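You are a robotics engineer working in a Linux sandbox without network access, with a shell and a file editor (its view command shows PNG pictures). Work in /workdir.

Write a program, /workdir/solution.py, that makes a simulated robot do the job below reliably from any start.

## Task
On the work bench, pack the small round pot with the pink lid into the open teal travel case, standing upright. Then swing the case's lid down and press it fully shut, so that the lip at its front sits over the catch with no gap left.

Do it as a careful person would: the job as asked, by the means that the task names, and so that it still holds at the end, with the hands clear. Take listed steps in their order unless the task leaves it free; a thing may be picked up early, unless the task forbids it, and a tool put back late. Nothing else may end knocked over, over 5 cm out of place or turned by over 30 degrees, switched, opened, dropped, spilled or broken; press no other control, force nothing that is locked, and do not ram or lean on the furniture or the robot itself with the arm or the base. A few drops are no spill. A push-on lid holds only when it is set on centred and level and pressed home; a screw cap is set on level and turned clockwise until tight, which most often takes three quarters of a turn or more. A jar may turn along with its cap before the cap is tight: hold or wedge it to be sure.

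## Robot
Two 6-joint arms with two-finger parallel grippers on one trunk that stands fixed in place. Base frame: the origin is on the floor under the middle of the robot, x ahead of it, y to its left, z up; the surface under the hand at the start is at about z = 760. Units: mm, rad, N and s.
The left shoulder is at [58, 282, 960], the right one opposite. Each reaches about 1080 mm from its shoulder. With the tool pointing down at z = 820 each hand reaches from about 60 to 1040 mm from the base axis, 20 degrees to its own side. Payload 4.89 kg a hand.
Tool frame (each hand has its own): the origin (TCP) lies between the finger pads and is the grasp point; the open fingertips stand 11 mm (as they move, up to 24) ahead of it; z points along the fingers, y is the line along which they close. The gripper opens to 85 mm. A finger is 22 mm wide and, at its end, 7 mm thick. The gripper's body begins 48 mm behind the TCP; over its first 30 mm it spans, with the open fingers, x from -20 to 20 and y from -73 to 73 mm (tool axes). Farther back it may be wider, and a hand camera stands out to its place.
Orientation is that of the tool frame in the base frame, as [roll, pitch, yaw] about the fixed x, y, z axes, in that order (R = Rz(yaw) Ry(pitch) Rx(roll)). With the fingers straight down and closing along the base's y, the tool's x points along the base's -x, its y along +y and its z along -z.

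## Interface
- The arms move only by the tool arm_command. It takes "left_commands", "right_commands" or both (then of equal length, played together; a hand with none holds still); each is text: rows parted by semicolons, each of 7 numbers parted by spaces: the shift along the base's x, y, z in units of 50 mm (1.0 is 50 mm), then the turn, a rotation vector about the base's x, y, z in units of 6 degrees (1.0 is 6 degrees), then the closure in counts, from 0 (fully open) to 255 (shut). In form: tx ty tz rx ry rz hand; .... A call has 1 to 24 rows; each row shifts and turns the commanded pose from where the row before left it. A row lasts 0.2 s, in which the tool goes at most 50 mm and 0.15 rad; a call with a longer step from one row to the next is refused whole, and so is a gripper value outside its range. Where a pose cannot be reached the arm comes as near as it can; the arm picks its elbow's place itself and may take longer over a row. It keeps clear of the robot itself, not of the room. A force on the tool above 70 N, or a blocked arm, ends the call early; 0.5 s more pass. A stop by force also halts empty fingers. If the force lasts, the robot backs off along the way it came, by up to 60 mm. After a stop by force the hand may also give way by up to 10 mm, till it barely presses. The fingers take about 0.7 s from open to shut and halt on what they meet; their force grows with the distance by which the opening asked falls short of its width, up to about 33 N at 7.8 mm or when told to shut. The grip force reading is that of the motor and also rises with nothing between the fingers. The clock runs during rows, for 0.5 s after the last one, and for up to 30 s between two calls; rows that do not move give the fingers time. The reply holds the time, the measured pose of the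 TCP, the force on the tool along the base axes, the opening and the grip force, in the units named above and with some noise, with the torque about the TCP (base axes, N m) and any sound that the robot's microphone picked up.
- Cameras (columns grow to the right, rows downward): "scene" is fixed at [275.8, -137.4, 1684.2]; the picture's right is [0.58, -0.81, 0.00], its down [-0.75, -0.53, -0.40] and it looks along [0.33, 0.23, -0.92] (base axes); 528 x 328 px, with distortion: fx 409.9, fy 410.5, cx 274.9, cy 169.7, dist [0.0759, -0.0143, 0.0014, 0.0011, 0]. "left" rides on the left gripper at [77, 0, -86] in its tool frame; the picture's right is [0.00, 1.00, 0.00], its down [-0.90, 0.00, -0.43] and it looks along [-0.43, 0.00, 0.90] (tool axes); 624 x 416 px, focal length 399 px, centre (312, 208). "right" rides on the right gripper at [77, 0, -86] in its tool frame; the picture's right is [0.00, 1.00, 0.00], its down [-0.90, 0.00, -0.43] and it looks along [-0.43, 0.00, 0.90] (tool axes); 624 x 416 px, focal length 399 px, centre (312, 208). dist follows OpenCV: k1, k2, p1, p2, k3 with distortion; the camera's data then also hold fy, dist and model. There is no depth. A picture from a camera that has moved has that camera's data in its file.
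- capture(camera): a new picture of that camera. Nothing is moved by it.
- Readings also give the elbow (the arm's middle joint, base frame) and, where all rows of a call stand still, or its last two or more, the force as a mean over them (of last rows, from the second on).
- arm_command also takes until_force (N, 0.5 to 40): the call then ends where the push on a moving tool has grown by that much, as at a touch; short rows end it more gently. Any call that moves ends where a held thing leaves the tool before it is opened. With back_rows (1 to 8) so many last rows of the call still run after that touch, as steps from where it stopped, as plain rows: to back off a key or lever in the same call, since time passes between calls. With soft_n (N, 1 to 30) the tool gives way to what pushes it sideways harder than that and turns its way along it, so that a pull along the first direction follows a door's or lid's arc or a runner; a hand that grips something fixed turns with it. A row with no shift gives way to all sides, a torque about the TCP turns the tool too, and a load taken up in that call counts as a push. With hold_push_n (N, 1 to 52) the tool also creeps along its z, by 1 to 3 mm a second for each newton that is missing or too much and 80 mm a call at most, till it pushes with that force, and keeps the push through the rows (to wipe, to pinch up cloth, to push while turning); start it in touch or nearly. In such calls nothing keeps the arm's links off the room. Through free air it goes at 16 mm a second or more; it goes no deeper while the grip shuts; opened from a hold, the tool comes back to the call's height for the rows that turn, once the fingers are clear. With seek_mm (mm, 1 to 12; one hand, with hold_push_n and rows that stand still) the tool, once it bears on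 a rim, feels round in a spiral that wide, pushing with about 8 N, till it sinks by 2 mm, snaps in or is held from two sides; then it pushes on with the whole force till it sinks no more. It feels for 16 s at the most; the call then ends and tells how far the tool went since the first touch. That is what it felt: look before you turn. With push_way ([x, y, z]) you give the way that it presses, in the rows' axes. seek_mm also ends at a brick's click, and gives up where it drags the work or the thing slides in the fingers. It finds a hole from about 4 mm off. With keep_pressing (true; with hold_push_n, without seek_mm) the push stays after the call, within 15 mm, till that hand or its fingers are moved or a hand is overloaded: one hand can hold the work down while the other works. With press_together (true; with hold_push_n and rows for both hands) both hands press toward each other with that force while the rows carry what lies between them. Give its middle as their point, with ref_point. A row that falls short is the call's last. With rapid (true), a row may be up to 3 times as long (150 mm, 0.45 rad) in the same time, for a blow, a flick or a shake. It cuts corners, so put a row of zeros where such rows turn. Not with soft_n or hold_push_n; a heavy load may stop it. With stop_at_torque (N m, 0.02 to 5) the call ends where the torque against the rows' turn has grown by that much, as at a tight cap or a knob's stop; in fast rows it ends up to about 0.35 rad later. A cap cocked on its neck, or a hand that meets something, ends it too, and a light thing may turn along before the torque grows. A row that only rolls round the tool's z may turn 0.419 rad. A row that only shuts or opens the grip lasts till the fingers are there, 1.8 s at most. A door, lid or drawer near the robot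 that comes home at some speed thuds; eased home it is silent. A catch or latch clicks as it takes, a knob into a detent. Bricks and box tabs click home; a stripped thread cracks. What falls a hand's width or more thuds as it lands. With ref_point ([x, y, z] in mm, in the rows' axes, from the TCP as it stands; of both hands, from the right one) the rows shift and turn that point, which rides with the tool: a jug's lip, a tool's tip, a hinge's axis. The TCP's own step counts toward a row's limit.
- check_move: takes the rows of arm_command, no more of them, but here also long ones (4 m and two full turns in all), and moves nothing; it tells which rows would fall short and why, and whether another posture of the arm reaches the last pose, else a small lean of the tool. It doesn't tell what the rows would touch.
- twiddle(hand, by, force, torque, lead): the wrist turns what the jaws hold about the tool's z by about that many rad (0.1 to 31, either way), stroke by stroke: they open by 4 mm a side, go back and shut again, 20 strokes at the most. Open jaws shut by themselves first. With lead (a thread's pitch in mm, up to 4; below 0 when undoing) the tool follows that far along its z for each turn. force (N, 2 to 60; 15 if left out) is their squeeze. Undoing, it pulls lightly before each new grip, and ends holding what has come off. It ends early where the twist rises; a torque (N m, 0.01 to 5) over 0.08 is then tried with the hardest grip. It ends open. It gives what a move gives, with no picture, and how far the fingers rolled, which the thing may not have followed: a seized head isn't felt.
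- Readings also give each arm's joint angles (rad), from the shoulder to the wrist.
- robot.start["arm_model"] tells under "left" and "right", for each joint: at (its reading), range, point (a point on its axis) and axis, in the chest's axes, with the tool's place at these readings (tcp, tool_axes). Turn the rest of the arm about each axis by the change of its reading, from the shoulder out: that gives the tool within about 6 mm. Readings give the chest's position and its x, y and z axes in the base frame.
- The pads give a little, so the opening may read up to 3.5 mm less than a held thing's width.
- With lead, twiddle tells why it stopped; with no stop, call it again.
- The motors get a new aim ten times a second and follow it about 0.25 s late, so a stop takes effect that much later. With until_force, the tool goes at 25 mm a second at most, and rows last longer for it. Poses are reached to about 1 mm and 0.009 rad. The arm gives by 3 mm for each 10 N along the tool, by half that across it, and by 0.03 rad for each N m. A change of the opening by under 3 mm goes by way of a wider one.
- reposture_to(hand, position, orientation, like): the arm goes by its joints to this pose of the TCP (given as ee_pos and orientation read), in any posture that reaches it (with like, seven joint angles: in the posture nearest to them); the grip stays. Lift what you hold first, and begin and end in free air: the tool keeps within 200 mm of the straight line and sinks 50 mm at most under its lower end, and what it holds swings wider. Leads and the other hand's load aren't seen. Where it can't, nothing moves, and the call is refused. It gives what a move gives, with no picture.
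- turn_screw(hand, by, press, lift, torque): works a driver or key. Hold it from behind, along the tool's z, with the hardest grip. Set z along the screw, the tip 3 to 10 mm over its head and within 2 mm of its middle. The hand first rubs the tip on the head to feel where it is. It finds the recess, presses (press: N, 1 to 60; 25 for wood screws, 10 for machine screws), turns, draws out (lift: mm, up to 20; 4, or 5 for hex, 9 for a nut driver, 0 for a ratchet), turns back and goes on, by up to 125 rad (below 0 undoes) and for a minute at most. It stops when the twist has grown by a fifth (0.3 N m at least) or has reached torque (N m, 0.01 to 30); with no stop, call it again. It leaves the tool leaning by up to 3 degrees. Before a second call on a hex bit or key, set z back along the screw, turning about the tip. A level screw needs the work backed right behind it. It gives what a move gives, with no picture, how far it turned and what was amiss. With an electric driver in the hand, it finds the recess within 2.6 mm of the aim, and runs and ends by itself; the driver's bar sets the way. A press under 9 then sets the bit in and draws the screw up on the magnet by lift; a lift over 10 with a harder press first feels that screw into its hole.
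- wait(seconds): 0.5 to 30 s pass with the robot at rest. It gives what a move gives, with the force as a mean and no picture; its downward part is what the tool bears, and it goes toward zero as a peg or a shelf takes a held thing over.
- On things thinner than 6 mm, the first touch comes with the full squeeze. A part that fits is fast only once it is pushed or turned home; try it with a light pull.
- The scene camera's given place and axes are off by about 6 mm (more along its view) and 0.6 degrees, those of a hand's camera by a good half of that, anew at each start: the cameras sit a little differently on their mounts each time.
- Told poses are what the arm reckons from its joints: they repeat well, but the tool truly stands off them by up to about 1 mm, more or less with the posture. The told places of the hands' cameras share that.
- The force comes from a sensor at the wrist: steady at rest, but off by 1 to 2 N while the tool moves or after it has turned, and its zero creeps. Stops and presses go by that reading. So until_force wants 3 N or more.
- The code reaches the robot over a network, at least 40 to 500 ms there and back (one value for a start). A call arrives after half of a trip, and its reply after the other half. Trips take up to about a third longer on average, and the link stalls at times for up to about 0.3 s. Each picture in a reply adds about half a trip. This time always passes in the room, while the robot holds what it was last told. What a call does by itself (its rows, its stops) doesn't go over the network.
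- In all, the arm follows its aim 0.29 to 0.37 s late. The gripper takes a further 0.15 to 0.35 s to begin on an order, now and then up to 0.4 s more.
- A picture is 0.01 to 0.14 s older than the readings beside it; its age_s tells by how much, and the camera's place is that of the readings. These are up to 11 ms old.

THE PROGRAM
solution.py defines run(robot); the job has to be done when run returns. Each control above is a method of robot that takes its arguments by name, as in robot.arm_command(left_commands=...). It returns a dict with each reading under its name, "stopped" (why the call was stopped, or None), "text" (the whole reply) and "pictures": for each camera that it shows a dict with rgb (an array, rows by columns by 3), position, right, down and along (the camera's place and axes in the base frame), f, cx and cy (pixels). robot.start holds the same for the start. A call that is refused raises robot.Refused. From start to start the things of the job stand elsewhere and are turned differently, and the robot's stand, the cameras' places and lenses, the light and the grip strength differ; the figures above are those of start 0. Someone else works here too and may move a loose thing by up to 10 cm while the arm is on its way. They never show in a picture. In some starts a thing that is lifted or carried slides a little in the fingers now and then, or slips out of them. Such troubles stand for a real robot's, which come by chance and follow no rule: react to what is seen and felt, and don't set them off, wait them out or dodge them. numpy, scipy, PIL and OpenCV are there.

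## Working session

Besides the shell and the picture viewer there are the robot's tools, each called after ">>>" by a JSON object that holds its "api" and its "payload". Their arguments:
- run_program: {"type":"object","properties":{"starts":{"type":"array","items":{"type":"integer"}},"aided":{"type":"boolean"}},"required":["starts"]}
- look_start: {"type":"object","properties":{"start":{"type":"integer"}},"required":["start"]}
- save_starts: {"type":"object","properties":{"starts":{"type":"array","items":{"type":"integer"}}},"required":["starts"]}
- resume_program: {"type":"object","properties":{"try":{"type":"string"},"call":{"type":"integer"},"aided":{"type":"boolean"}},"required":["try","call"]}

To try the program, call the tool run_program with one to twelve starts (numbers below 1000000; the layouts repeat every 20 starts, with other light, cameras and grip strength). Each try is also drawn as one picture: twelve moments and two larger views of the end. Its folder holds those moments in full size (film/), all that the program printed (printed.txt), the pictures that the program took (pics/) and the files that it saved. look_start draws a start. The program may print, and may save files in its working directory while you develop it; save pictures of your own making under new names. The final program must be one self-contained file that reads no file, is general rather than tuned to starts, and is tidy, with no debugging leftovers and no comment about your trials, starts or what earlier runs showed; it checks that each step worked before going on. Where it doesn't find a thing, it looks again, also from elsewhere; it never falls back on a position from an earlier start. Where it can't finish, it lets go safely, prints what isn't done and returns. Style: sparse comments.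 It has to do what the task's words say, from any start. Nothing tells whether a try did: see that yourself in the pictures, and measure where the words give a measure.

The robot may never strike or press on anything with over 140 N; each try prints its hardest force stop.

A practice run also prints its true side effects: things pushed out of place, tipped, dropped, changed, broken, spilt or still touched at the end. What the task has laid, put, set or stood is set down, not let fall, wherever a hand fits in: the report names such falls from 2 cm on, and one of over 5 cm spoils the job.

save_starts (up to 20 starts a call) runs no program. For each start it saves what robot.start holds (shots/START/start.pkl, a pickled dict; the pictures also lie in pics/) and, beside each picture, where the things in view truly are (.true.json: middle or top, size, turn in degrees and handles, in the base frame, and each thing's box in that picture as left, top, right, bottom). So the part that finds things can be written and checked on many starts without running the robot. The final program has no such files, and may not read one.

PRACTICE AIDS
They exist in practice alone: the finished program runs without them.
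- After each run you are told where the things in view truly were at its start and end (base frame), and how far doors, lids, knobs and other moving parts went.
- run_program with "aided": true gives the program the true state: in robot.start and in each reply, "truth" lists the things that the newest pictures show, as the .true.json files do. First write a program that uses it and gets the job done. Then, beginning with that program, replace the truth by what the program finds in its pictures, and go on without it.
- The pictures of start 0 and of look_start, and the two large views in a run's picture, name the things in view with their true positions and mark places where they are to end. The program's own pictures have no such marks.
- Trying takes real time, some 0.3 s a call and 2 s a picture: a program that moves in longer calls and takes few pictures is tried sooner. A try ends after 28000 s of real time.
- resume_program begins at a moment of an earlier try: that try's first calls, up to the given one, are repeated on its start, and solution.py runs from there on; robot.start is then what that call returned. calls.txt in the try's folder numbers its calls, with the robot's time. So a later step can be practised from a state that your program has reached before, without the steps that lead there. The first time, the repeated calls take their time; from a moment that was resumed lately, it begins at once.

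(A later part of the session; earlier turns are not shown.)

```bash
cd /workdir; mkdir -p dev; cat > dev/summ.py <<'E'
import json,pickle,numpy as np,cv2
for s in range(20):
    T={}
    for c in ['scene','left','right']:
        for t in json.load(open(f'shots/{s}/pics/000_{c}.true.json'))['things']:
            T.setdefault(t['name'],t)
    d=pickle.load(open(f'shots/{s}/start.pkl','rb'))
    print(s,'L',d['left_ee_pos'],'R',d['right_ee_pos'],'chest',d['chest position'], 'cam',d['pictures']['scene']['position'],d['pictures']['scene']['rgb'].shape,d['pictures']['left']['rgb'].shape, d['pictures']['left']['f'])
    for n in T:
        if any(k in n for k in ['pot','case','bottle']):
            t=dict(T[n]); t.pop('box',None); t.pop('name')
            print('    ',n,t)
E
python3 dev/summ.py
python3 - <<'E'
import cv2,numpy as np,pickle
for k in range(2):
    ims=[]
    for s in range(k*10,k*10+10):
        d=pickle.load(open(f'/workdir/shots/{s}/start.pkl','rb'))
        im=cv2.resize(d['pictures']['scene']['rgb'][...,::-1],(528,328)).copy()
        cv2.putText(im,str(s),(5,25),0,0.9,(0,255,255),2)
        ims.append(im)
    ims+= [np.zeros_like(ims[0])]*2
    cv2.imwrite(f'/workdir/dev/scenes{k}.png',np.vstack([np.hstack(ims[i*3:i*3+3]) for i in range(4)]))
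E
```

```text
0 L [598.8, 278.3, 1106.1] R [511.6, -229.5, 1084.1] chest [-0.2, -0.1, 959.9] cam [ 275.8 -137.4 1684.2] (328, 528, 3) (416, 624, 3) 399.3
     pink-lidded travel pot {'centre': [531.0, 150.0, 777.0], 'size': [42.0, 42.0, 34.0], 'yaw': 180.0, 'tilt': 0, 'foot_top_z': [760.0, 794.0]}
     case {'top': [591.0, -20.0, 764.0], 'size': [164.0, 119.0], 'yaw': 180.0}
     travel case lid {'centre': [591.0, -107.0, 872.0], 'handles': [[591.0, -129.0, 937.0]], 'moves': 'turns', 'axis': [1.0, 0.0, 0.0], 'pivot': [591.0, -85.0, 809.0], 'now': 108.0, 'shut_open': [0.0, 108.0]}
     travel case snap lip {'centre': [591.0, -122.0, 935.0], 'moves': 'slides', 'axis': [0.0, -0.31, 0.95], 'now': -0.0, 'shut_open': [0.0, 2.0]}
     large white-topped pump bottle {'centre': [635.0, 205.0, 858.0], 'size': [86.0, 54.0, 197.0], 'yaw': -146.0, 'tilt': 0, 'foot_top_z': [760.0, 957.0]}
     small white-topped spray bottle {'centre': [620.0, 350.0, 805.0], 'size': [31.0, 31.0, 91.0], 'yaw': 165.0, 'tilt': 0, 'foot_top_z': [760.0, 851.0]}
     small orange-topped lotion bottle {'centre': [620.0, 435.0, 805.0], 'size': [31.0, 31.0, 91.0], 'yaw': 4.0, 'tilt': 0, 'foot_top_z': [760.0, 851.0]}
1 L [531.3, 177.7, 1177.0] R [657.7, -458.8, 1099.9] chest [0.0, -0.1, 960.0] cam [ 386.2 -227.4 1815.6] (328, 528, 3) (416, 624, 3) 399.3
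     pink-lidded travel pot {'centre': [480.0, 51.0, 777.0], 'size': [42.0, 42.0, 34.0], 'yaw': 180.0, 'tilt': 0, 'foot_top_z': [760.0, 794.0]}
     case {'top': [540.0, -119.0, 764.0], 'size': [164.0, 119.0], 'yaw': 180.0}
     travel case lid {'centre': [540.0, -206.0, 872.0], 'handles': [[540.0, -228.0, 937.0]], 'moves': 'turns', 'axis': [1.0, 0.0, 0.0], 'pivot': [540.0, -184.0, 809.0], 'now': 108.0, 'shut_open': [0.0, 108.0]}
     travel case snap lip {'centre': [540.0, -221.0, 935.0], 'moves': 'slides', 'axis': [0.0, -0.31, 0.95], 'now': -0.0, 'shut_open': [0.0, 2.0]}
     large white-topped pump bottle {'centre': [635.0, 155.0, 858.0], 'size': [86.0, 54.0, 197.0], 'yaw': -146.0, 'tilt': 0, 'foot_top_z': [760.0, 957.0]}
     small white-topped spray bottle {'centre': [620.0, 300.0, 805.0], 'size': [31.0, 31.0, 91.0], 'yaw': 165.0, 'tilt': 0, 'foot_top_z': [760.0, 851.0]}
     pink pot lid {'centre': [480.0, 51.0, 791.0], 'size': [44.0, 44.0, 10.0], 'yaw': 180.0, 'tilt': 0, 'foot_top_z': [786.0, 796.0]}
2 L [513.9, 223.9, 1093.8] R [616.6, -237.9, 1107.1] chest [0.1, -0.1, 960.1] cam [ 399.1 -244.2 1720.7] (328, 528, 3) (416, 624, 3) 399.3
     pink-lidded travel pot {'centre': [450.0, 150.0, 777.0], 'size': [42.0, 42.0, 34.0], 'yaw': 180.0, 'tilt': 0, 'foot_top_z': [760.0, 794.0]}
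     case {'top': [499.0, -50.0, 764.0], 'size': [164.0, 119.0], 'yaw': -170.0}
     travel case lid {'centre': [514.0, -136.0, 872.0], 'handles': [[518.0, -157.0, 937.0]], 'moves': 'turns', 'axis': [0.98, 0.17, 0.0], 'pivot': [510.0, -114.0, 809.0], 'now': 108.0, 'shut_open': [0.0, 108.0]}
     travel case snap lip {'centre': [517.0, -150.0, 935.0], 'moves': 'slides', 'axis': [0.05, -0.3, 0.95], 'now': -0.0, 'shut_open': [0.0, 2.0]}
     large white-topped pump bottle {'centre': [635.0, 205.0, 858.0], 'size': [86.0, 54.0, 197.0], 'yaw': -146.0, 'tilt': 0, 'foot_top_z': [760.0, 957.0]}
     pink pot lid {'centre': [450.0, 150.0, 791.0], 'size': [44.0, 44.0, 10.0], 'yaw': 180.0, 'tilt': 0, 'foot_top_z': [786.0, 796.0]}
     small white-topped spray bottle {'centre': [620.0, 350.0, 805.0], 'size': [31.0, 31.0, 91.0], 'yaw': 165.0, 'tilt': 0, 'foot_top_z': [760.0, 851.0]}
     small orange-topped lotion bottle {'centre': [620.0, 435.0, 805.0], 'size': [31.0, 31.0, 91.0], 'yaw': 4.0, 'tilt': 0, 'foot_top_z': [760.0, 851.0]}
3 L [594.0, 299.1, 1119.0] R [540.2, -149.7, 1103.6] chest [-0.0, 0.0, 959.9] cam [ 293.   -85.3 1705.3] (328, 528, 3) (416, 624, 3) 399.3
     pink-lidded travel pot {'centre': [480.0, 160.0, 777.0], 'size': [42.0, 42.0, 34.0], 'yaw': 180.0, 'tilt': 0, 'foot_top_z': [760.0, 794.0]}
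     case {'top': [540.0, -10.0, 764.0], 'size': [164.0, 119.0], 'yaw': 180.0}
     travel case lid {'centre': [540.0, -97.0, 872.0], 'handles': [[540.0, -119.0, 937.0]], 'moves': 'turns', 'axis': [1.0, 0.0, 0.0], 'pivot': [540.0, -75.0, 809.0], 'now': 108.0, 'shut_open': [0.0, 108.0]}
     travel case snap lip {'centre': [540.0, -112.0, 935.0], 'moves': 'slides', 'axis': [0.0, -0.31, 0.95], 'now': -0.0, 'shut_open': [0.0, 2.0]}
     large white-topped pump bottle {'centre': [635.0, 255.0, 858.0], 'size': [86.0, 54.0, 197.0], 'yaw': -146.0, 'tilt': 0, 'foot_top_z': [760.0, 957.0]}
     small white-topped spray bottle {'centre': [620.0, 400.0, 805.0], 'size': [31.0, 31.0, 91.0], 'yaw': 165.0, 'tilt': 0, 'foot_top_z': [760.0, 851.0]}
     travel case {'centre': [540.0, -10.0, 784.0], 'size': [170.0, 128.0, 48.0], 'yaw': 180.0, 'tilt': 0, 'foot_top_z': [760.0, 808.0]}
4 L [516.1, 219.2, 1139.6] R [643.5, -409.9, 1075.6] chest [0.1, 0.0, 960.2] cam [ 105.5  -68.9 1775.3] (328, 528, 3) (416, 624, 3) 399.3
     pink-lidded travel pot {'centre': [409.0, 100.0, 777.0], 'size': [42.0, 42.0, 34.0], 'yaw': 180.0, 'tilt': 0, 'foot_top_z': [760.0, 794.0]}
     case {'top': [469.0, -70.0, 764.0], 'size': [164.0, 119.0], 'yaw': -180.0}
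     travel case lid {'centre': [469.0, -157.0, 872.0], 'handles': [[469.0, -179.0, 937.0]], 'moves': 'turns', 'axis': [1.0, 0.0, 0.0], 'pivot': [469.0, -135.0, 809.0], 'now': 108.0, 'shut_open': [0.0, 108.0]}
     large white-topped pump bottle {'centre': [635.0, 155.0, 858.0], 'size': [86.0, 54.0, 197.0], 'yaw': -146.0, 'tilt': 0, 'foot_top_z': [760.0, 957.0]}
     travel case snap lip {'centre': [469.0, -171.0, 935.0], 'moves': 'slides', 'axis': [0.0, -0.31, 0.95], 'now': -0.0, 'shut_open': [0.0, 2.0]}
     small white-topped spray bottle {'centre': [620.0, 300.0, 805.0], 'size': [31.0, 31.0, 91.0], 'yaw': 165.0, 'tilt': 0, 'foot_top_z': [760.0, 851.0]}
     pink pot lid {'centre': [409.0, 100.0, 791.0], 'size': [44.0, 44.0, 10.0], 'yaw': 180.0, 'tilt': 0, 'foot_top_z': [786.0, 796.0]}
5 L [555.1, 254.1, 1096.7] R [525.6, -194.3, 1162.3] chest [0.0, 0.0, 960.1] cam [ 334.3   73.9 1719. ] (328, 528, 3) (416, 624, 3) 399.3
     pink-lidded travel pot {'centre': [480.0, 183.0, 777.0], 'size': [42.0, 42.0, 34.0], 'yaw': 180.0, 'tilt': 0, 'foot_top_z': [760.0, 794.0]}
     case {'top': [544.0, -38.0, 764.0], 'size': [164.0, 119.0], 'yaw': -170.0}
     travel case lid {'centre': [560.0, -124.0, 872.0], 'handles': [[563.0, -145.0, 937.0]], 'moves': 'turns', 'axis': [0.98, 0.18, 0.0], 'pivot': [556.0, -102.0, 809.0], 'now': 108.0, 'shut_open': [0.0, 108.0]}
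     travel case snap lip {'centre': [562.0, -138.0, 935.0], 'moves': 'slides', 'axis': [0.06, -0.3, 0.95], 'now': -0.0, 'shut_open': [0.0, 2.0]}
     large white-topped pump bottle {'centre': [635.0, 205.0, 858.0], 'size': [86.0, 54.0, 197.0], 'yaw': -146.0, 'tilt': 0, 'foot_top_z': [760.0, 957.0]}
     small white-topped spray bottle {'centre': [620.0, 350.0, 805.0], 'size': [31.0, 31.0, 91.0], 'yaw': 165.0, 'tilt': 0, 'foot_top_z': [760.0, 851.0]}
     pink pot lid {'centre': [480.0, 183.0, 791.0], 'size': [44.0, 44.0, 10.0], 'yaw': 180.0, 'tilt': 0, 'foot_top_z': [786.0, 796.0]}
     small orange-topped lotion bottle {'centre': [620.0, 435.0, 805.0], 'size': [31.0, 31.0, 91.0], 'yaw': 4.0, 'tilt': 0, 'foot_top_z': [760.0, 851.0]}
6 L [598.9, 165.6, 1068.2] R [577.5, -366.9, 1132.3] chest [0.1, -0.1, 960.0] cam [ 161.2   -9.1 1798.4] (328, 528, 3) (416, 624, 3) 399.3
     case {'top': [342.0, -93.0, 764.0], 'size': [164.0, 119.0], 'yaw': 172.0}
     travel case lid {'centre': [331.0, -179.0, 872.0], 'handles': [[328.0, -201.0, 937.0]], 'moves': 'turns', 'axis': [0.99, -0.13, 0.0], 'pivot': [333.0, -158.0, 809.0], 'now': 108.0, 'shut_open': [0.0, 108.0]}
     large white-topped pump bottle {'centre': [635.0, 155.0, 858.0], 'size': [86.0, 54.0, 197.0], 'yaw': -146.0, 'tilt': 0, 'foot_top_z': [760.0, 957.0]}
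     small white-topped spray bottle {'centre': [620.0, 300.0, 805.0], 'size': [31.0, 31.0, 91.0], 'yaw': 165.0, 'tilt': 0, 'foot_top_z': [760.0, 851.0]}
     small orange-topped lotion bottle {'centre': [620.0, 385.0, 805.0], 'size': [31.0, 31.0, 91.0], 'yaw': 4.0, 'tilt': 0, 'foot_top_z': [760.0, 851.0]}
     travel case snap lip {'centre': [329.0, -194.0, 935.0], 'moves': 'slides', 'axis': [-0.04, -0.31, 0.95], 'now': -0.0, 'shut_open': [0.0, 2.0]}
     sanitiser refill bottle {'centre': [890.0, 160.0, 848.0], 'size': [68.0, 67.0, 176.0], 'yaw': -90.0, 'tilt': 0, 'foot_top_z': [760.0, 936.0]}
7 L [499.4, 253.9, 1162.9] R [541.0, -148.1, 1085.9] chest [-0.1, -0.1, 960.0] cam [ 285.2    2.8 1693.7] (328, 528, 3) (416, 624, 3) 399.3
     pink-lidded travel pot {'centre': [480.0, 190.0, 777.0], 'size': [42.0, 42.0, 34.0], 'yaw': 180.0, 'tilt': 0, 'foot_top_z': [760.0, 794.0]}
     case {'top': [540.0, 20.0, 764.0], 'size': [164.0, 119.0], 'yaw': 180.0}
     travel case lid {'centre': [540.0, -67.0, 872.0], 'handles': [[540.0, -89.0, 937.0]], 'moves': 'turns', 'axis': [1.0, 0.0, 0.0], 'pivot': [540.0, -45.0, 809.0], 'now': 108.0, 'shut_open': [0.0, 108.0]}
     travel case snap lip {'centre': [540.0, -82.0, 935.0], 'moves': 'slides', 'axis': [0.0, -0.31, 0.95], 'now': -0.0, 'shut_open': [0.0, 2.0]}
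     large white-topped pump bottle {'centre': [635.0, 205.0, 858.0], 'size': [86.0, 54.0, 197.0], 'yaw': -146.0, 'tilt': 0, 'foot_top_z': [760.0, 957.0]}
     travel case {'centre': [540.0, 20.0, 784.0], 'size': [170.0, 128.0, 48.0], 'yaw': 180.0, 'tilt': 0, 'foot_top_z': [760.0, 808.0]}
     pink pot lid {'centre': [480.0, 190.0, 791.0], 'size': [44.0, 44.0, 10.0], 'yaw': 180.0, 'tilt': 0, 'foot_top_z': [786.0, 796.0]}
     small white-topped spray bottle {'centre': [620.0, 350.0, 805.0], 'size': [31.0, 31.0, 91.0], 'yaw': 165.0, 'tilt': 0, 'foot_top_z': [760.0, 851.0]}
8 L [527.4, 190.6, 1115.3] R [497.6, -257.3, 1106.1] chest [0.0, -0.1, 960.1] cam [ 114.7  -86.8 1670.2] (328, 528, 3) (416, 624, 3) 399.3
     pink-lidded travel pot {'centre': [435.0, 150.0, 777.0], 'size': [42.0, 42.0, 34.0], 'yaw': 180.0, 'tilt': 0, 'foot_top_z': [760.0, 794.0]}
     case {'top': [495.0, -20.0, 764.0], 'size': [164.0, 119.0], 'yaw': 180.0}
     travel case lid {'centre': [495.0, -107.0, 872.0], 'handles': [[495.0, -129.0, 937.0]], 'moves': 'turns', 'axis': [1.0, 0.0, 0.0], 'pivot': [495.0, -85.0, 809.0], 'now': 108.0, 'shut_open': [0.0, 108.0]}
     travel case snap lip {'centre': [495.0, -122.0, 935.0], 'moves': 'slides', 'axis': [0.0, -0.31, 0.95], 'now': -0.0, 'shut_open': [0.0, 2.0]}
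     large white-topped pump bottle {'centre': [635.0, 205.0, 858.0], 'size': [86.0, 54.0, 197.0], 'yaw': -146.0, 'tilt': 0, 'foot_top_z': [760.0, 957.0]}
     pink pot lid {'centre': [435.0, 150.0, 791.0], 'size': [44.0, 44.0, 10.0], 'yaw': 180.0, 'tilt': 0, 'foot_top_z': [786.0, 796.0]}
     small white-topped spray bottle {'centre': [620.0, 350.0, 805.0], 'size': [31.0, 31.0, 91.0], 'yaw': 165.0, 'tilt': 0, 'foot_top_z': [760.0, 851.0]}
     travel case {'centre': [495.0, -20.0, 784.0], 'size': [170.0, 128.0, 48.0], 'yaw': 180.0, 'tilt': 0, 'foot_top_z': [760.0, 808.0]}
9 L [601.8, 334.2, 1096.2] R [533.8, -170.8, 1072.1] chest [0.0, -0.1, 960.0] cam [ 419.2  158.1 1774.5] (328, 528, 3) (416, 624, 3) 399.3
     case {'top': [460.0, -20.0, 764.0], 'size': [164.0, 119.0], 'yaw': -180.0}
     travel case lid {'centre': [460.0, -107.0, 872.0], 'handles': [[460.0, -129.0, 937.0]], 'moves': 'turns', 'axis': [1.0, 0.0, 0.0], 'pivot': [460.0, -85.0, 809.0], 'now': 108.0, 'shut_open': [0.0, 108.0]}
     travel case snap lip {'centre': [460.0, -121.0, 935.0], 'moves': 'slides', 'axis': [0.0, -0.31, 0.95], 'now': -0.0, 'shut_open': [0.0, 2.0]}
     large white-topped pump bottle {'centre': [585.0, 205.0, 858.0], 'size': [86.0, 54.0, 197.0], 'yaw': -146.0, 'tilt': 0, 'foot_top_z': [760.0, 957.0]}
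     small white-topped spray bottle {'centre': [570.0, 350.0, 805.0], 'size': [31.0, 31.0, 91.0], 'yaw': 165.0, 'tilt': 0, 'foot_top_z': [760.0, 851.0]}
10 L [503.3, 246.8, 1137.3] R [547.4, -118.3, 1149.5] chest [-0.0, -0.0, 960.2] cam [ 274.9   86.1 1739.9] (328, 528, 3) (416, 624, 3) 399.3
     case {'top': [450.0, 30.0, 764.0], 'size': [164.0, 119.0], 'yaw': -180.0}
     travel case lid {'centre': [450.0, -57.0, 872.0], 'handles': [[450.0, -79.0, 937.0]], 'moves': 'turns', 'axis': [1.0, 0.0, 0.0], 'pivot': [450.0, -35.0, 809.0], 'now': 108.0, 'shut_open': [0.0, 108.0]}
     travel case snap lip {'centre': [450.0, -71.0, 935.0], 'moves': 'slides', 'axis': [0.0, -0.31, 0.95], 'now': -0.0, 'shut_open': [0.0, 2.0]}
     large white-topped pump bottle {'centre': [585.0, 255.0, 858.0], 'size': [86.0, 54.0, 197.0], 'yaw': -146.0, 'tilt': 0, 'foot_top_z': [760.0, 957.0]}
     pink pot lid {'centre': [390.0, 200.0, 791.0], 'size': [44.0, 44.0, 10.0], 'yaw': 180.0, 'tilt': 0, 'foot_top_z': [786.0, 796.0]}
     small white-topped spray bottle {'centre': [570.0, 400.0, 805.0], 'size': [31.0, 31.0, 91.0], 'yaw': 165.0, 'tilt': 0, 'foot_top_z': [760.0, 851.0]}
     travel case {'centre': [450.0, 31.0, 784.0], 'size': [170.0, 128.0, 48.0], 'yaw': -180.0, 'tilt': 0, 'foot_top_z': [760.0, 808.0]}
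11 L [493.6, 265.4, 1111.8] R [649.1, -218.3, 1073.9] chest [0.1, 0.1, 960.0] cam [ 201.   -51.6 1734.8] (328, 528, 3) (416, 624, 3) 399.3
     pink-lidded travel pot {'centre': [436.0, 150.0, 777.0], 'size': [42.0, 42.0, 34.0], 'yaw': 180.0, 'tilt': 0, 'foot_top_z': [760.0, 794.0]}
     case {'top': [496.0, -20.0, 764.0], 'size': [164.0, 119.0], 'yaw': 180.0}
     travel case lid {'centre': [496.0, -107.0, 872.0], 'handles': [[496.0, -129.0, 937.0]], 'moves': 'turns', 'axis': [1.0, 0.0, 0.0], 'pivot': [496.0, -85.0, 809.0], 'now': 108.0, 'shut_open': [0.0, 108.0]}
     travel case snap lip {'centre': [496.0, -122.0, 935.0], 'moves': 'slides', 'axis': [0.0, -0.31, 0.95], 'now': -0.0, 'shut_open': [0.0, 2.0]}
     large white-topped pump bottle {'centre': [635.0, 205.0, 858.0], 'size': [86.0, 54.0, 197.0], 'yaw': -146.0, 'tilt': 0, 'foot_top_z': [760.0, 957.0]}
     pink pot lid {'centre': [436.0, 150.0, 791.0], 'size': [44.0, 44.0, 10.0], 'yaw': 180.0, 'tilt': 0, 'foot_top_z': [786.0, 796.0]}
     small white-topped spray bottle {'centre': [620.0, 350.0, 805.0], 'size': [31.0, 31.0, 91.0], 'yaw': 165.0, 'tilt': 0, 'foot_top_z': [760.0, 851.0]}
12 L [536.1, 163.7, 1150.2] R [647.5, -295.1, 1068.1] chest [-0.0, -0.1, 960.1] cam [ 287.6  173.  1734.5] (328, 528, 3) (416, 624, 3) 399.3
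     case {'top': [510.0, -65.0, 764.0], 'size': [164.0, 119.0], 'yaw': 171.0}
     travel case lid {'centre': [497.0, -151.0, 872.0], 'handles': [[494.0, -173.0, 937.0]], 'moves': 'turns', 'axis': [0.99, -0.15, 0.0], 'pivot': [500.0, -129.0, 809.0], 'now': 108.0, 'shut_open': [0.0, 108.0]}
     travel case snap lip {'centre': [495.0, -165.0, 935.0], 'moves': 'slides', 'axis': [-0.05, -0.31, 0.95], 'now': -0.0, 'shut_open': [0.0, 2.0]}
     large white-topped pump bottle {'centre': [585.0, 205.0, 858.0], 'size': [86.0, 54.0, 197.0], 'yaw': -146.0, 'tilt': 0, 'foot_top_z': [760.0, 957.0]}
     pink pot lid {'centre': [430.0, 186.0, 791.0], 'size': [44.0, 44.0, 10.0], 'yaw': 180.0, 'tilt': 0, 'foot_top_z': [786.0, 796.0]}
     travel case {'centre': [510.0, -65.0, 784.0], 'size': [170.0, 128.0, 48.0], 'yaw': 171.0, 'tilt': 0, 'foot_top_z': [760.0, 808.0]}
     small white-topped spray bottle {'centre': [570.0, 350.0, 805.0], 'size': [31.0, 31.0, 91.0], 'yaw': 165.0, 'tilt': 0, 'foot_top_z': [760.0, 851.0]}
13 L [509.8, 232.9, 1167.2] R [516.1, -219.0, 1161.6] chest [0.1, -0.0, 959.9] cam [ 204.2   64.3 1691.9] (328, 528, 3) (416, 624, 3) 399.3
     pink-lidded travel pot {'centre': [480.0, 172.0, 777.0], 'size': [42.0, 42.0, 34.0], 'yaw': 180.0, 'tilt': 0, 'foot_top_z': [760.0, 794.0]}
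     case {'top': [540.0, 2.0, 764.0], 'size': [164.0, 119.0], 'yaw': 180.0}
     travel case lid {'centre': [540.0, -85.0, 872.0], 'handles': [[540.0, -107.0, 937.0]], 'moves': 'turns', 'axis': [1.0, 0.0, 0.0], 'pivot': [540.0, -63.0, 809.0], 'now': 108.0, 'shut_open': [0.0, 108.0]}
     travel case snap lip {'centre': [540.0, -100.0, 935.0], 'moves': 'slides', 'axis': [0.0, -0.31, 0.95], 'now': -0.0, 'shut_open': [0.0, 2.0]}
     large white-topped pump bottle {'centre': [635.0, 255.0, 858.0], 'size': [86.0, 54.0, 197.0], 'yaw': -146.0, 'tilt': 0, 'foot_top_z': [760.0, 957.0]}
     pink pot lid {'centre': [480.0, 172.0, 791.0], 'size': [44.0, 44.0, 10.0], 'yaw': 180.0, 'tilt': 0, 'foot_top_z': [786.0, 796.0]}
     small white-topped spray bottle {'centre': [620.0, 400.0, 805.0], 'size': [31.0, 31.0, 91.0], 'yaw': 165.0, 'tilt': 0, 'foot_top_z': [760.0, 851.0]}
     travel case {'centre': [540.0, 2.0, 784.0], 'size': [170.0, 128.0, 48.0], 'yaw': 180.0, 'tilt': 0, 'foot_top_z': [760.0, 808.0]}
14 L [668.6, 273.5, 1075.8] R [603.2, -292.1, 1092.5] chest [0.0, 0.0, 959.9] cam [ 355.2  -30.2 1804. ] (328, 528, 3) (416, 624, 3) 399.3
     case {'top': [490.0, -53.0, 764.0], 'size': [164.0, 119.0], 'yaw': 180.0}
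     travel case lid {'centre': [490.0, -140.0, 872.0], 'handles': [[490.0, -162.0, 937.0]], 'moves': 'turns', 'axis': [1.0, 0.0, 0.0], 'pivot': [490.0, -118.0, 809.0], 'now': 108.0, 'shut_open': [0.0, 108.0]}
     travel case snap lip {'centre': [490.0, -155.0, 935.0], 'moves': 'slides', 'axis': [0.0, -0.31, 0.95], 'now': -0.0, 'shut_open': [0.0, 2.0]}
     large white-topped pump bottle {'centre': [585.0, 205.0, 858.0], 'size': [86.0, 54.0, 197.0], 'yaw': -146.0, 'tilt': 0, 'foot_top_z': [760.0, 957.0]}
     sanitiser refill bottle {'centre': [840.0, 210.0, 848.0], 'size': [68.0, 67.0, 176.0], 'yaw': -90.0, 'tilt': 0, 'foot_top_z': [760.0, 936.0]}
     small white-topped spray bottle {'centre': [570.0, 350.0, 805.0], 'size': [31.0, 31.0, 91.0], 'yaw': 165.0, 'tilt': 0, 'foot_top_z': [760.0, 851.0]}
     water refill bottle {'centre': [850.0, 330.0, 848.0], 'size': [68.0, 67.0, 176.0], 'yaw': -96.0, 'tilt': 0, 'foot_top_z': [760.0, 936.0]}
15 L [515.2, 220.2, 1170.5] R [536.3, -161.4, 1110.9] chest [-0.1, -0.1, 960.0] cam [ 554.1   20.7 1708.2] (328, 528, 3) (416, 624, 3) 399.3
     pink-lidded travel pot {'centre': [530.0, 189.0, 777.0], 'size': [42.0, 42.0, 34.0], 'yaw': 180.0, 'tilt': 0, 'foot_top_z': [760.0, 794.0]}
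     case {'top': [590.0, 19.0, 764.0], 'size': [164.0, 119.0], 'yaw': 180.0}
     travel case lid {'centre': [590.0, -68.0, 872.0], 'handles': [[590.0, -90.0, 937.0]], 'moves': 'turns', 'axis': [1.0, 0.0, 0.0], 'pivot': [590.0, -46.0, 809.0], 'now': 108.0, 'shut_open': [0.0, 108.0]}
     travel case snap lip {'centre': [590.0, -83.0, 935.0], 'moves': 'slides', 'axis': [0.0, -0.31, 0.95], 'now': -0.0, 'shut_open': [0.0, 2.0]}
     large white-topped pump bottle {'centre': [685.0, 205.0, 858.0], 'size': [86.0, 54.0, 197.0], 'yaw': -146.0, 'tilt': 0, 'foot_top_z': [760.0, 957.0]}
     pink pot lid {'centre': [530.0, 189.0, 791.0], 'size': [44.0, 44.0, 10.0], 'yaw': 180.0, 'tilt': 0, 'foot_top_z': [786.0, 796.0]}
     travel case {'centre': [590.0, 19.0, 784.0], 'size': [170.0, 128.0, 48.0], 'yaw': 180.0, 'tilt': 0, 'foot_top_z': [760.0, 808.0]}
     small white-topped spray bottle {'centre': [670.0, 350.0, 805.0], 'size': [31.0, 31.0, 91.0], 'yaw': 165.0, 'tilt': 0, 'foot_top_z': [760.0, 851.0]}
16 L [544.8, 133.0, 1113.2] R [546.0, -293.9, 1143.3] chest [0.1, -0.2, 960.0] cam [ 329.6  -21.1 1721.8] (328, 528, 3) (416, 624, 3) 399.3
     case {'top': [504.0, -58.0, 764.0], 'size': [164.0, 119.0], 'yaw': 177.0}
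     travel case lid {'centre': [499.0, -145.0, 872.0], 'handles': [[498.0, -167.0, 937.0]], 'moves': 'turns', 'axis': [1.0, -0.05, 0.0], 'pivot': [500.0, -123.0, 809.0], 'now': 108.0, 'shut_open': [0.0, 108.0]}
     travel case snap lip {'centre': [498.0, -159.0, 935.0], 'moves': 'slides', 'axis': [-0.02, -0.31, 0.95], 'now': -0.0, 'shut_open': [0.0, 2.0]}
     large white-topped pump bottle {'centre': [585.0, 155.0, 858.0], 'size': [86.0, 54.0, 197.0], 'yaw': -146.0, 'tilt': 0, 'foot_top_z': [760.0, 957.0]}
     pink pot lid {'centre': [463.0, 100.0, 791.0], 'size': [44.0, 44.0, 10.0], 'yaw': 180.0, 'tilt': 0, 'foot_top_z': [786.0, 796.0]}
     small white-topped spray bottle {'centre': [570.0, 300.0, 805.0], 'size': [31.0, 31.0, 91.0], 'yaw': 165.0, 'tilt': 0, 'foot_top_z': [760.0, 851.0]}
     travel case {'centre': [504.0, -58.0, 784.0], 'size': [170.0, 128.0, 48.0], 'yaw': 177.0, 'tilt': 0, 'foot_top_z': [760.0, 808.0]}
17 L [570.1, 300.7, 1088.9] R [535.7, -166.8, 1158.2] chest [0.0, -0.1, 960.0] cam [ 252.5  -74.2 1702.1] (328, 528, 3) (416, 624, 3) 399.3
     pink-lidded travel pot {'centre': [480.0, 191.0, 777.0], 'size': [42.0, 42.0, 34.0], 'yaw': 180.0, 'tilt': 0, 'foot_top_z': [760.0, 794.0]}
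     case {'top': [540.0, 21.0, 764.0], 'size': [164.0, 119.0], 'yaw': 180.0}
     travel case lid {'centre': [540.0, -66.0, 872.0], 'handles': [[540.0, -88.0, 937.0]], 'moves': 'turns', 'axis': [1.0, 0.0, 0.0], 'pivot': [540.0, -44.0, 809.0], 'now': 108.0, 'shut_open': [0.0, 108.0]}
     travel case snap lip {'centre': [540.0, -81.0, 935.0], 'moves': 'slides', 'axis': [0.0, -0.31, 0.95], 'now': -0.0, 'shut_open': [0.0, 2.0]}
     large white-topped pump bottle {'centre': [635.0, 205.0, 858.0], 'size': [86.0, 54.0, 197.0], 'yaw': -146.0, 'tilt': 0, 'foot_top_z': [760.0, 957.0]}
     small white-topped spray bottle {'centre': [620.0, 350.0, 805.0], 'size': [31.0, 31.0, 91.0], 'yaw': 165.0, 'tilt': 0, 'foot_top_z': [760.0, 851.0]}
     small orange-topped lotion bottle {'centre': [620.0, 435.0, 805.0], 'size': [31.0, 31.0, 91.0], 'yaw': 4.0, 'tilt': 0, 'foot_top_z': [760.0, 851.0]}
18 L [531.7, 177.0, 1073.1] R [618.3, -320.0, 1117.9] chest [0.0, -0.2, 960.1] cam [ 232.9   -6.5 1760.5] (328, 528, 3) (416, 624, 3) 399.3
     pink-lidded travel pot {'centre': [430.0, 115.0, 777.0], 'size': [42.0, 42.0, 34.0], 'yaw': 180.0, 'tilt': 0, 'foot_top_z': [760.0, 794.0]}
     case {'top': [490.0, -55.0, 764.0], 'size': [164.0, 119.0], 'yaw': 180.0}
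     travel case lid {'centre': [490.0, -142.0, 872.0], 'handles': [[490.0, -164.0, 937.0]], 'moves': 'turns', 'axis': [1.0, 0.0, 0.0], 'pivot': [490.0, -120.0, 809.0], 'now': 108.0, 'shut_open': [0.0, 108.0]}
     large white-topped pump bottle {'centre': [585.0, 205.0, 858.0], 'size': [86.0, 54.0, 197.0], 'yaw': -146.0, 'tilt': 0, 'foot_top_z': [760.0, 957.0]}
     travel case snap lip {'centre': [490.0, -157.0, 935.0], 'moves': 'slides', 'axis': [0.0, -0.31, 0.95], 'now': -0.0, 'shut_open': [0.0, 2.0]}
     pink pot lid {'centre': [430.0, 115.0, 791.0], 'size': [44.0, 44.0, 10.0], 'yaw': 180.0, 'tilt': 0, 'foot_top_z': [786.0, 796.0]}
     small white-topped spray bottle {'centre': [570.0, 350.0, 805.0], 'size': [31.0, 31.0, 91.0], 'yaw': 165.0, 'tilt': 0, 'foot_top_z': [760.0, 851.0]}
     small orange-topped lotion bottle {'centre': [570.0, 435.0, 805.0], 'size': [31.0, 31.0, 91.0], 'yaw': 4.0, 'tilt': 0, 'foot_top_z': [760.0, 851.0]}
19 L [528.9, 185.0, 1068.1] R [499.2, -254.0, 1134.0] chest [-0.1, 0.1, 960.0] cam [ 109.6   72.5 1734.5] (328, 528, 3) (416, 624, 3) 399.3
     case {'top': [377.0, -52.0, 764.0], 'size': [164.0, 119.0], 'yaw': 172.0}
     travel case lid {'centre': [365.0, -138.0, 872.0], 'handles': [[362.0, -160.0, 937.0]], 'moves': 'turns', 'axis': [0.99, -0.14, 0.0], 'pivot': [368.0, -117.0, 809.0], 'now': 108.0, 'shut_open': [0.0, 108.0]}
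     large white-topped pump bottle {'centre': [635.0, 155.0, 858.0], 'size': [86.0, 54.0, 197.0], 'yaw': -146.0, 'tilt': 0, 'foot_top_z': [760.0, 957.0]}
     travel case snap lip {'centre': [363.0, -153.0, 935.0], 'moves': 'slides', 'axis': [-0.04, -0.31, 0.95], 'now': -0.0, 'shut_open': [0.0, 2.0]}
     small white-topped spray bottle {'centre': [620.0, 300.0, 805.0], 'size': [31.0, 31.0, 91.0], 'yaw': 165.0, 'tilt': 0, 'foot_top_z': [760.0, 851.0]}
     small orange-topped lotion bottle {'centre': [620.0, 385.0, 805.0], 'size': [31.0, 31.0, 91.0], 'yaw': 4.0, 'tilt': 0, 'foot_top_z': [760.0, 851.0]}
     pink pot lid {'centre': [298.0, 100.0, 791.0], 'size': [44.0, 44.0, 10.0], 'yaw': 180.0, 'tilt': 0, 'foot_top_z': [786.0, 796.0]}
```

View /workdir/dev/scenes0.png

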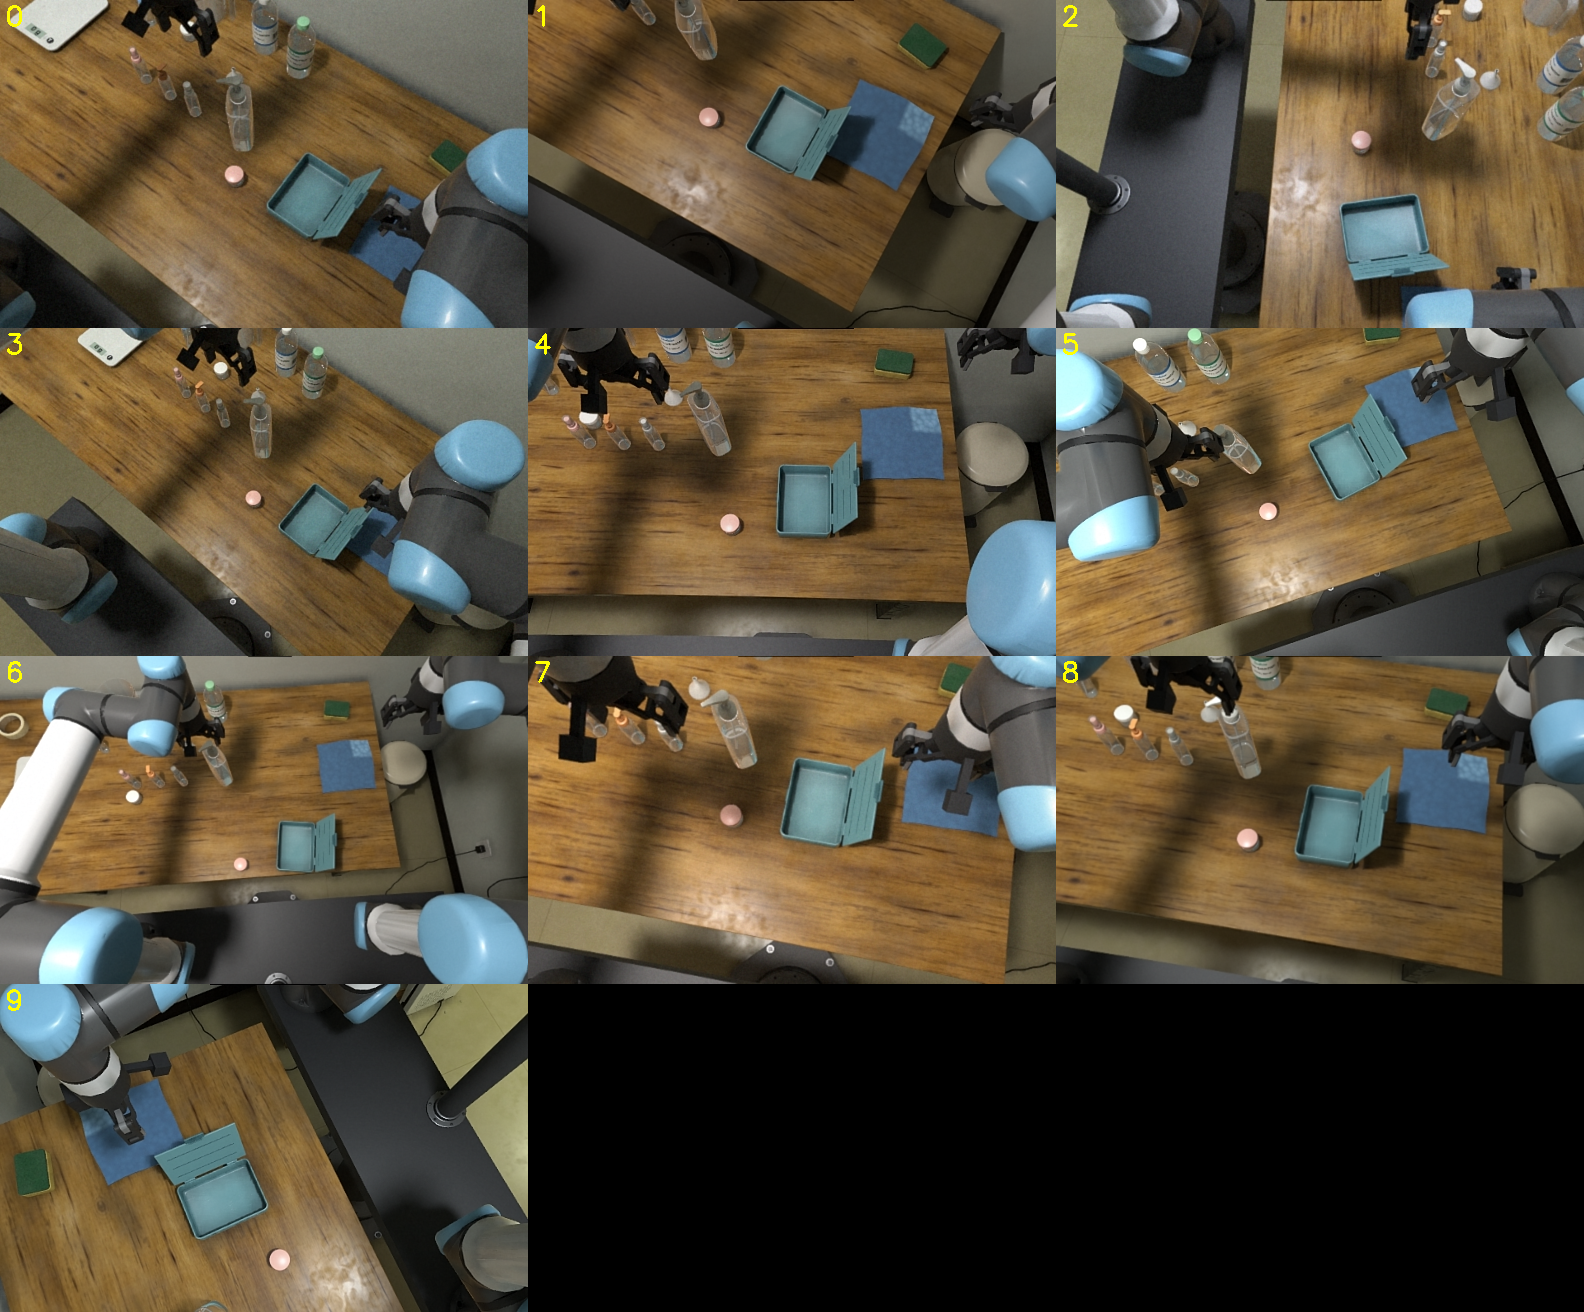

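View /workdir/dev/scenes1.png

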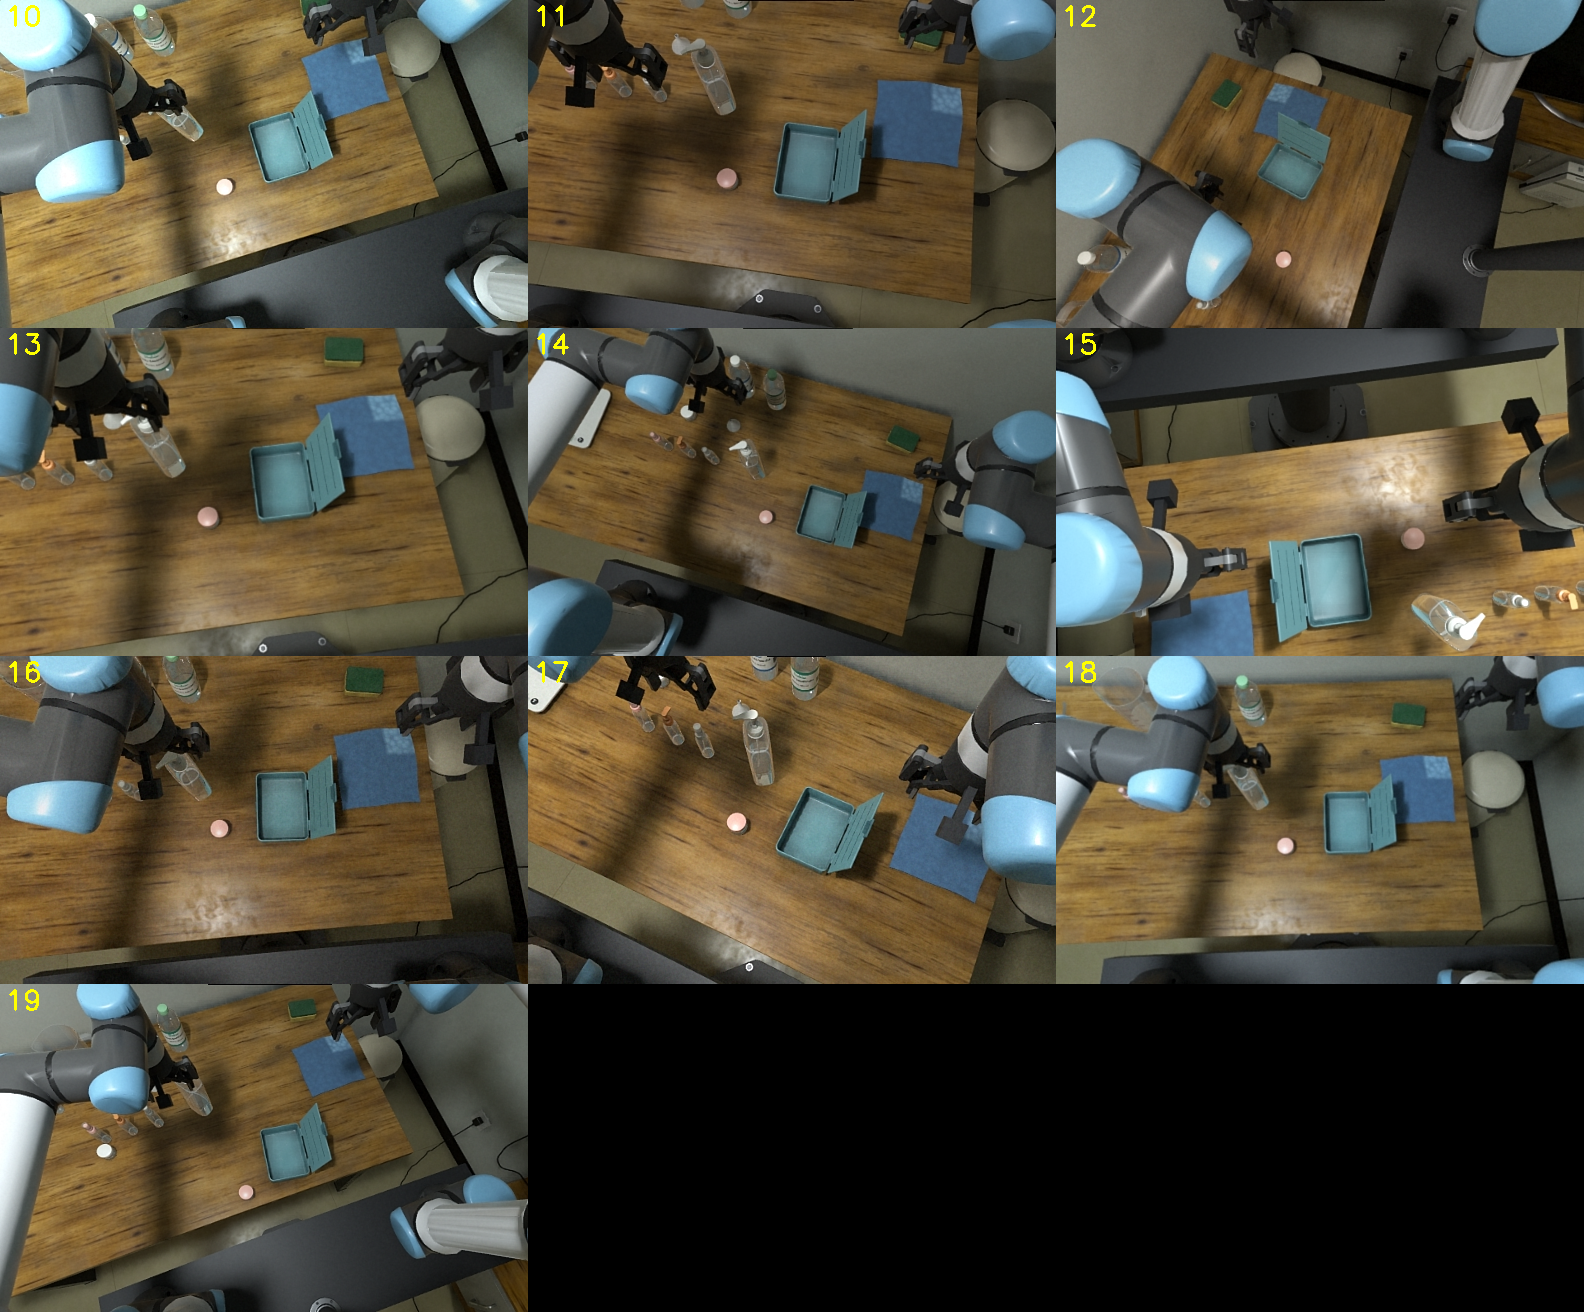

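```bash
cd /workdir; python3 - <<'E'
import cv2,numpy as np,pickle
for c in ['left','right']:
    ims=[]
    for s in range(20):
        d=pickle.load(open(f'/workdir/shots/{s}/start.pkl','rb'))
        im=cv2.resize(d['pictures'][c]['rgb'][...,::-1],(390,260),interpolation=cv2.INTER_AREA).copy()
        cv2.putText(im,str(s),(5,25),0,0.9,(0,255,255),2)
        ims.append(im)
        if c=='left':
            p=d['pictures']['scene']; print(s,p['f'],p.get('model'),p.get('dist'),p['cx'],p['cy'], {k for k in d['pictures']['left']})
    cv2.imwrite(f'/workdir/dev/hands_{c}.png',np.vstack([np.hstack(ims[i*4:i*4+4]) for i in range(5)]))
E
```

```text
0 409.9 radial [ 0.0759 -0.0143  0.0014  0.0011  0.    ] 274.9 169.7 {'f', 'rgb', 'right', 'cx', 'age_s', 'along', 'position', 'down', 'cy'}
1 443.1 radial [ 0.0759 -0.0143  0.0014  0.0011  0.    ] 274.9 169.7 {'f', 'rgb', 'right', 'cx', 'age_s', 'along', 'position', 'down', 'cy'}
2 443.1 radial [ 0.0759 -0.0143  0.0014  0.0011  0.    ] 274.9 169.7 {'f', 'rgb', 'right', 'cx', 'age_s', 'along', 'position', 'down', 'cy'}
3 338.1 radial [ 0.0759 -0.0143  0.0014  0.0011  0.    ] 274.9 169.7 {'f', 'rgb', 'right', 'cx', 'age_s', 'along', 'position', 'down', 'cy'}
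4 443.1 radial [ 0.0759 -0.0143  0.0014  0.0011  0.    ] 274.9 169.7 {'f', 'rgb', 'right', 'cx', 'age_s', 'along', 'position', 'down', 'cy'}
5 366.1 radial [ 0.0759 -0.0143  0.0014  0.0011  0.    ] 274.9 169.7 {'f', 'rgb', 'right', 'cx', 'age_s', 'along', 'position', 'down', 'cy'}
6 297.7 radial [ 0.0759 -0.0143  0.0014  0.0011  0.    ] 274.9 169.7 {'f', 'rgb', 'right', 'cx', 'age_s', 'along', 'position', 'down', 'cy'}
7 443.1 radial [ 0.0759 -0.0143  0.0014  0.0011  0.    ] 274.9 169.7 {'f', 'rgb', 'right', 'cx', 'age_s', 'along', 'position', 'down', 'cy'}
8 443.1 radial [ 0.0759 -0.0143  0.0014  0.0011  0.    ] 274.9 169.7 {'f', 'rgb', 'right', 'cx', 'age_s', 'along', 'position', 'down', 'cy'}
9 443.1 radial [ 0.0759 -0.0143  0.0014  0.0011  0.    ] 274.9 169.7 {'f', 'rgb', 'right', 'cx', 'age_s', 'along', 'position', 'down', 'cy'}
10 351.1 radial [ 0.0759 -0.0143  0.0014  0.0011  0.    ] 274.9 169.7 {'f', 'rgb', 'right', 'cx', 'age_s', 'along', 'position', 'down', 'cy'}
11 443.1 radial [ 0.0759 -0.0143  0.0014  0.0011  0.    ] 274.9 169.7 {'f', 'rgb', 'right', 'cx', 'age_s', 'along', 'position', 'down', 'cy'}
12 312.2 radial [ 0.0759 -0.0143  0.0014  0.0011  0.    ] 274.9 169.7 {'f', 'rgb', 'right', 'cx', 'age_s', 'along', 'position', 'down', 'cy'}
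13 427.2 radial [ 0.0759 -0.0143  0.0014  0.0011  0.    ] 274.9 169.7 {'f', 'rgb', 'right', 'cx', 'age_s', 'along', 'position', 'down', 'cy'}
14 310.4 radial [ 0.0759 -0.0143  0.0014  0.0011  0.    ] 274.9 169.7 {'f', 'rgb', 'right', 'cx', 'age_s', 'along', 'position', 'down', 'cy'}
15 443.1 radial [ 0.0759 -0.0143  0.0014  0.0011  0.    ] 274.9 169.7 {'f', 'rgb', 'right', 'cx', 'age_s', 'along', 'position', 'down', 'cy'}
16 375.4 radial [ 0.0759 -0.0143  0.0014  0.0011  0.    ] 274.9 169.7 {'f', 'rgb', 'right', 'cx', 'age_s', 'along', 'position', 'down', 'cy'}
17 423.4 radial [ 0.0759 -0.0143  0.0014  0.0011  0.    ] 274.9 169.7 {'f', 'rgb', 'right', 'cx', 'age_s', 'along', 'position', 'down', 'cy'}
18 365.8 radial [ 0.0759 -0.0143  0.0014  0.0011  0.    ] 274.9 169.7 {'f', 'rgb', 'right', 'cx', 'age_s', 'along', 'position', 'down', 'cy'}
19 313.4 radial [ 0.0759 -0.0143  0.0014  0.0011  0.    ] 274.9 169.7 {'f', 'rgb', 'right', 'cx', 'age_s', 'along', 'position', 'down', 'cy'}
```

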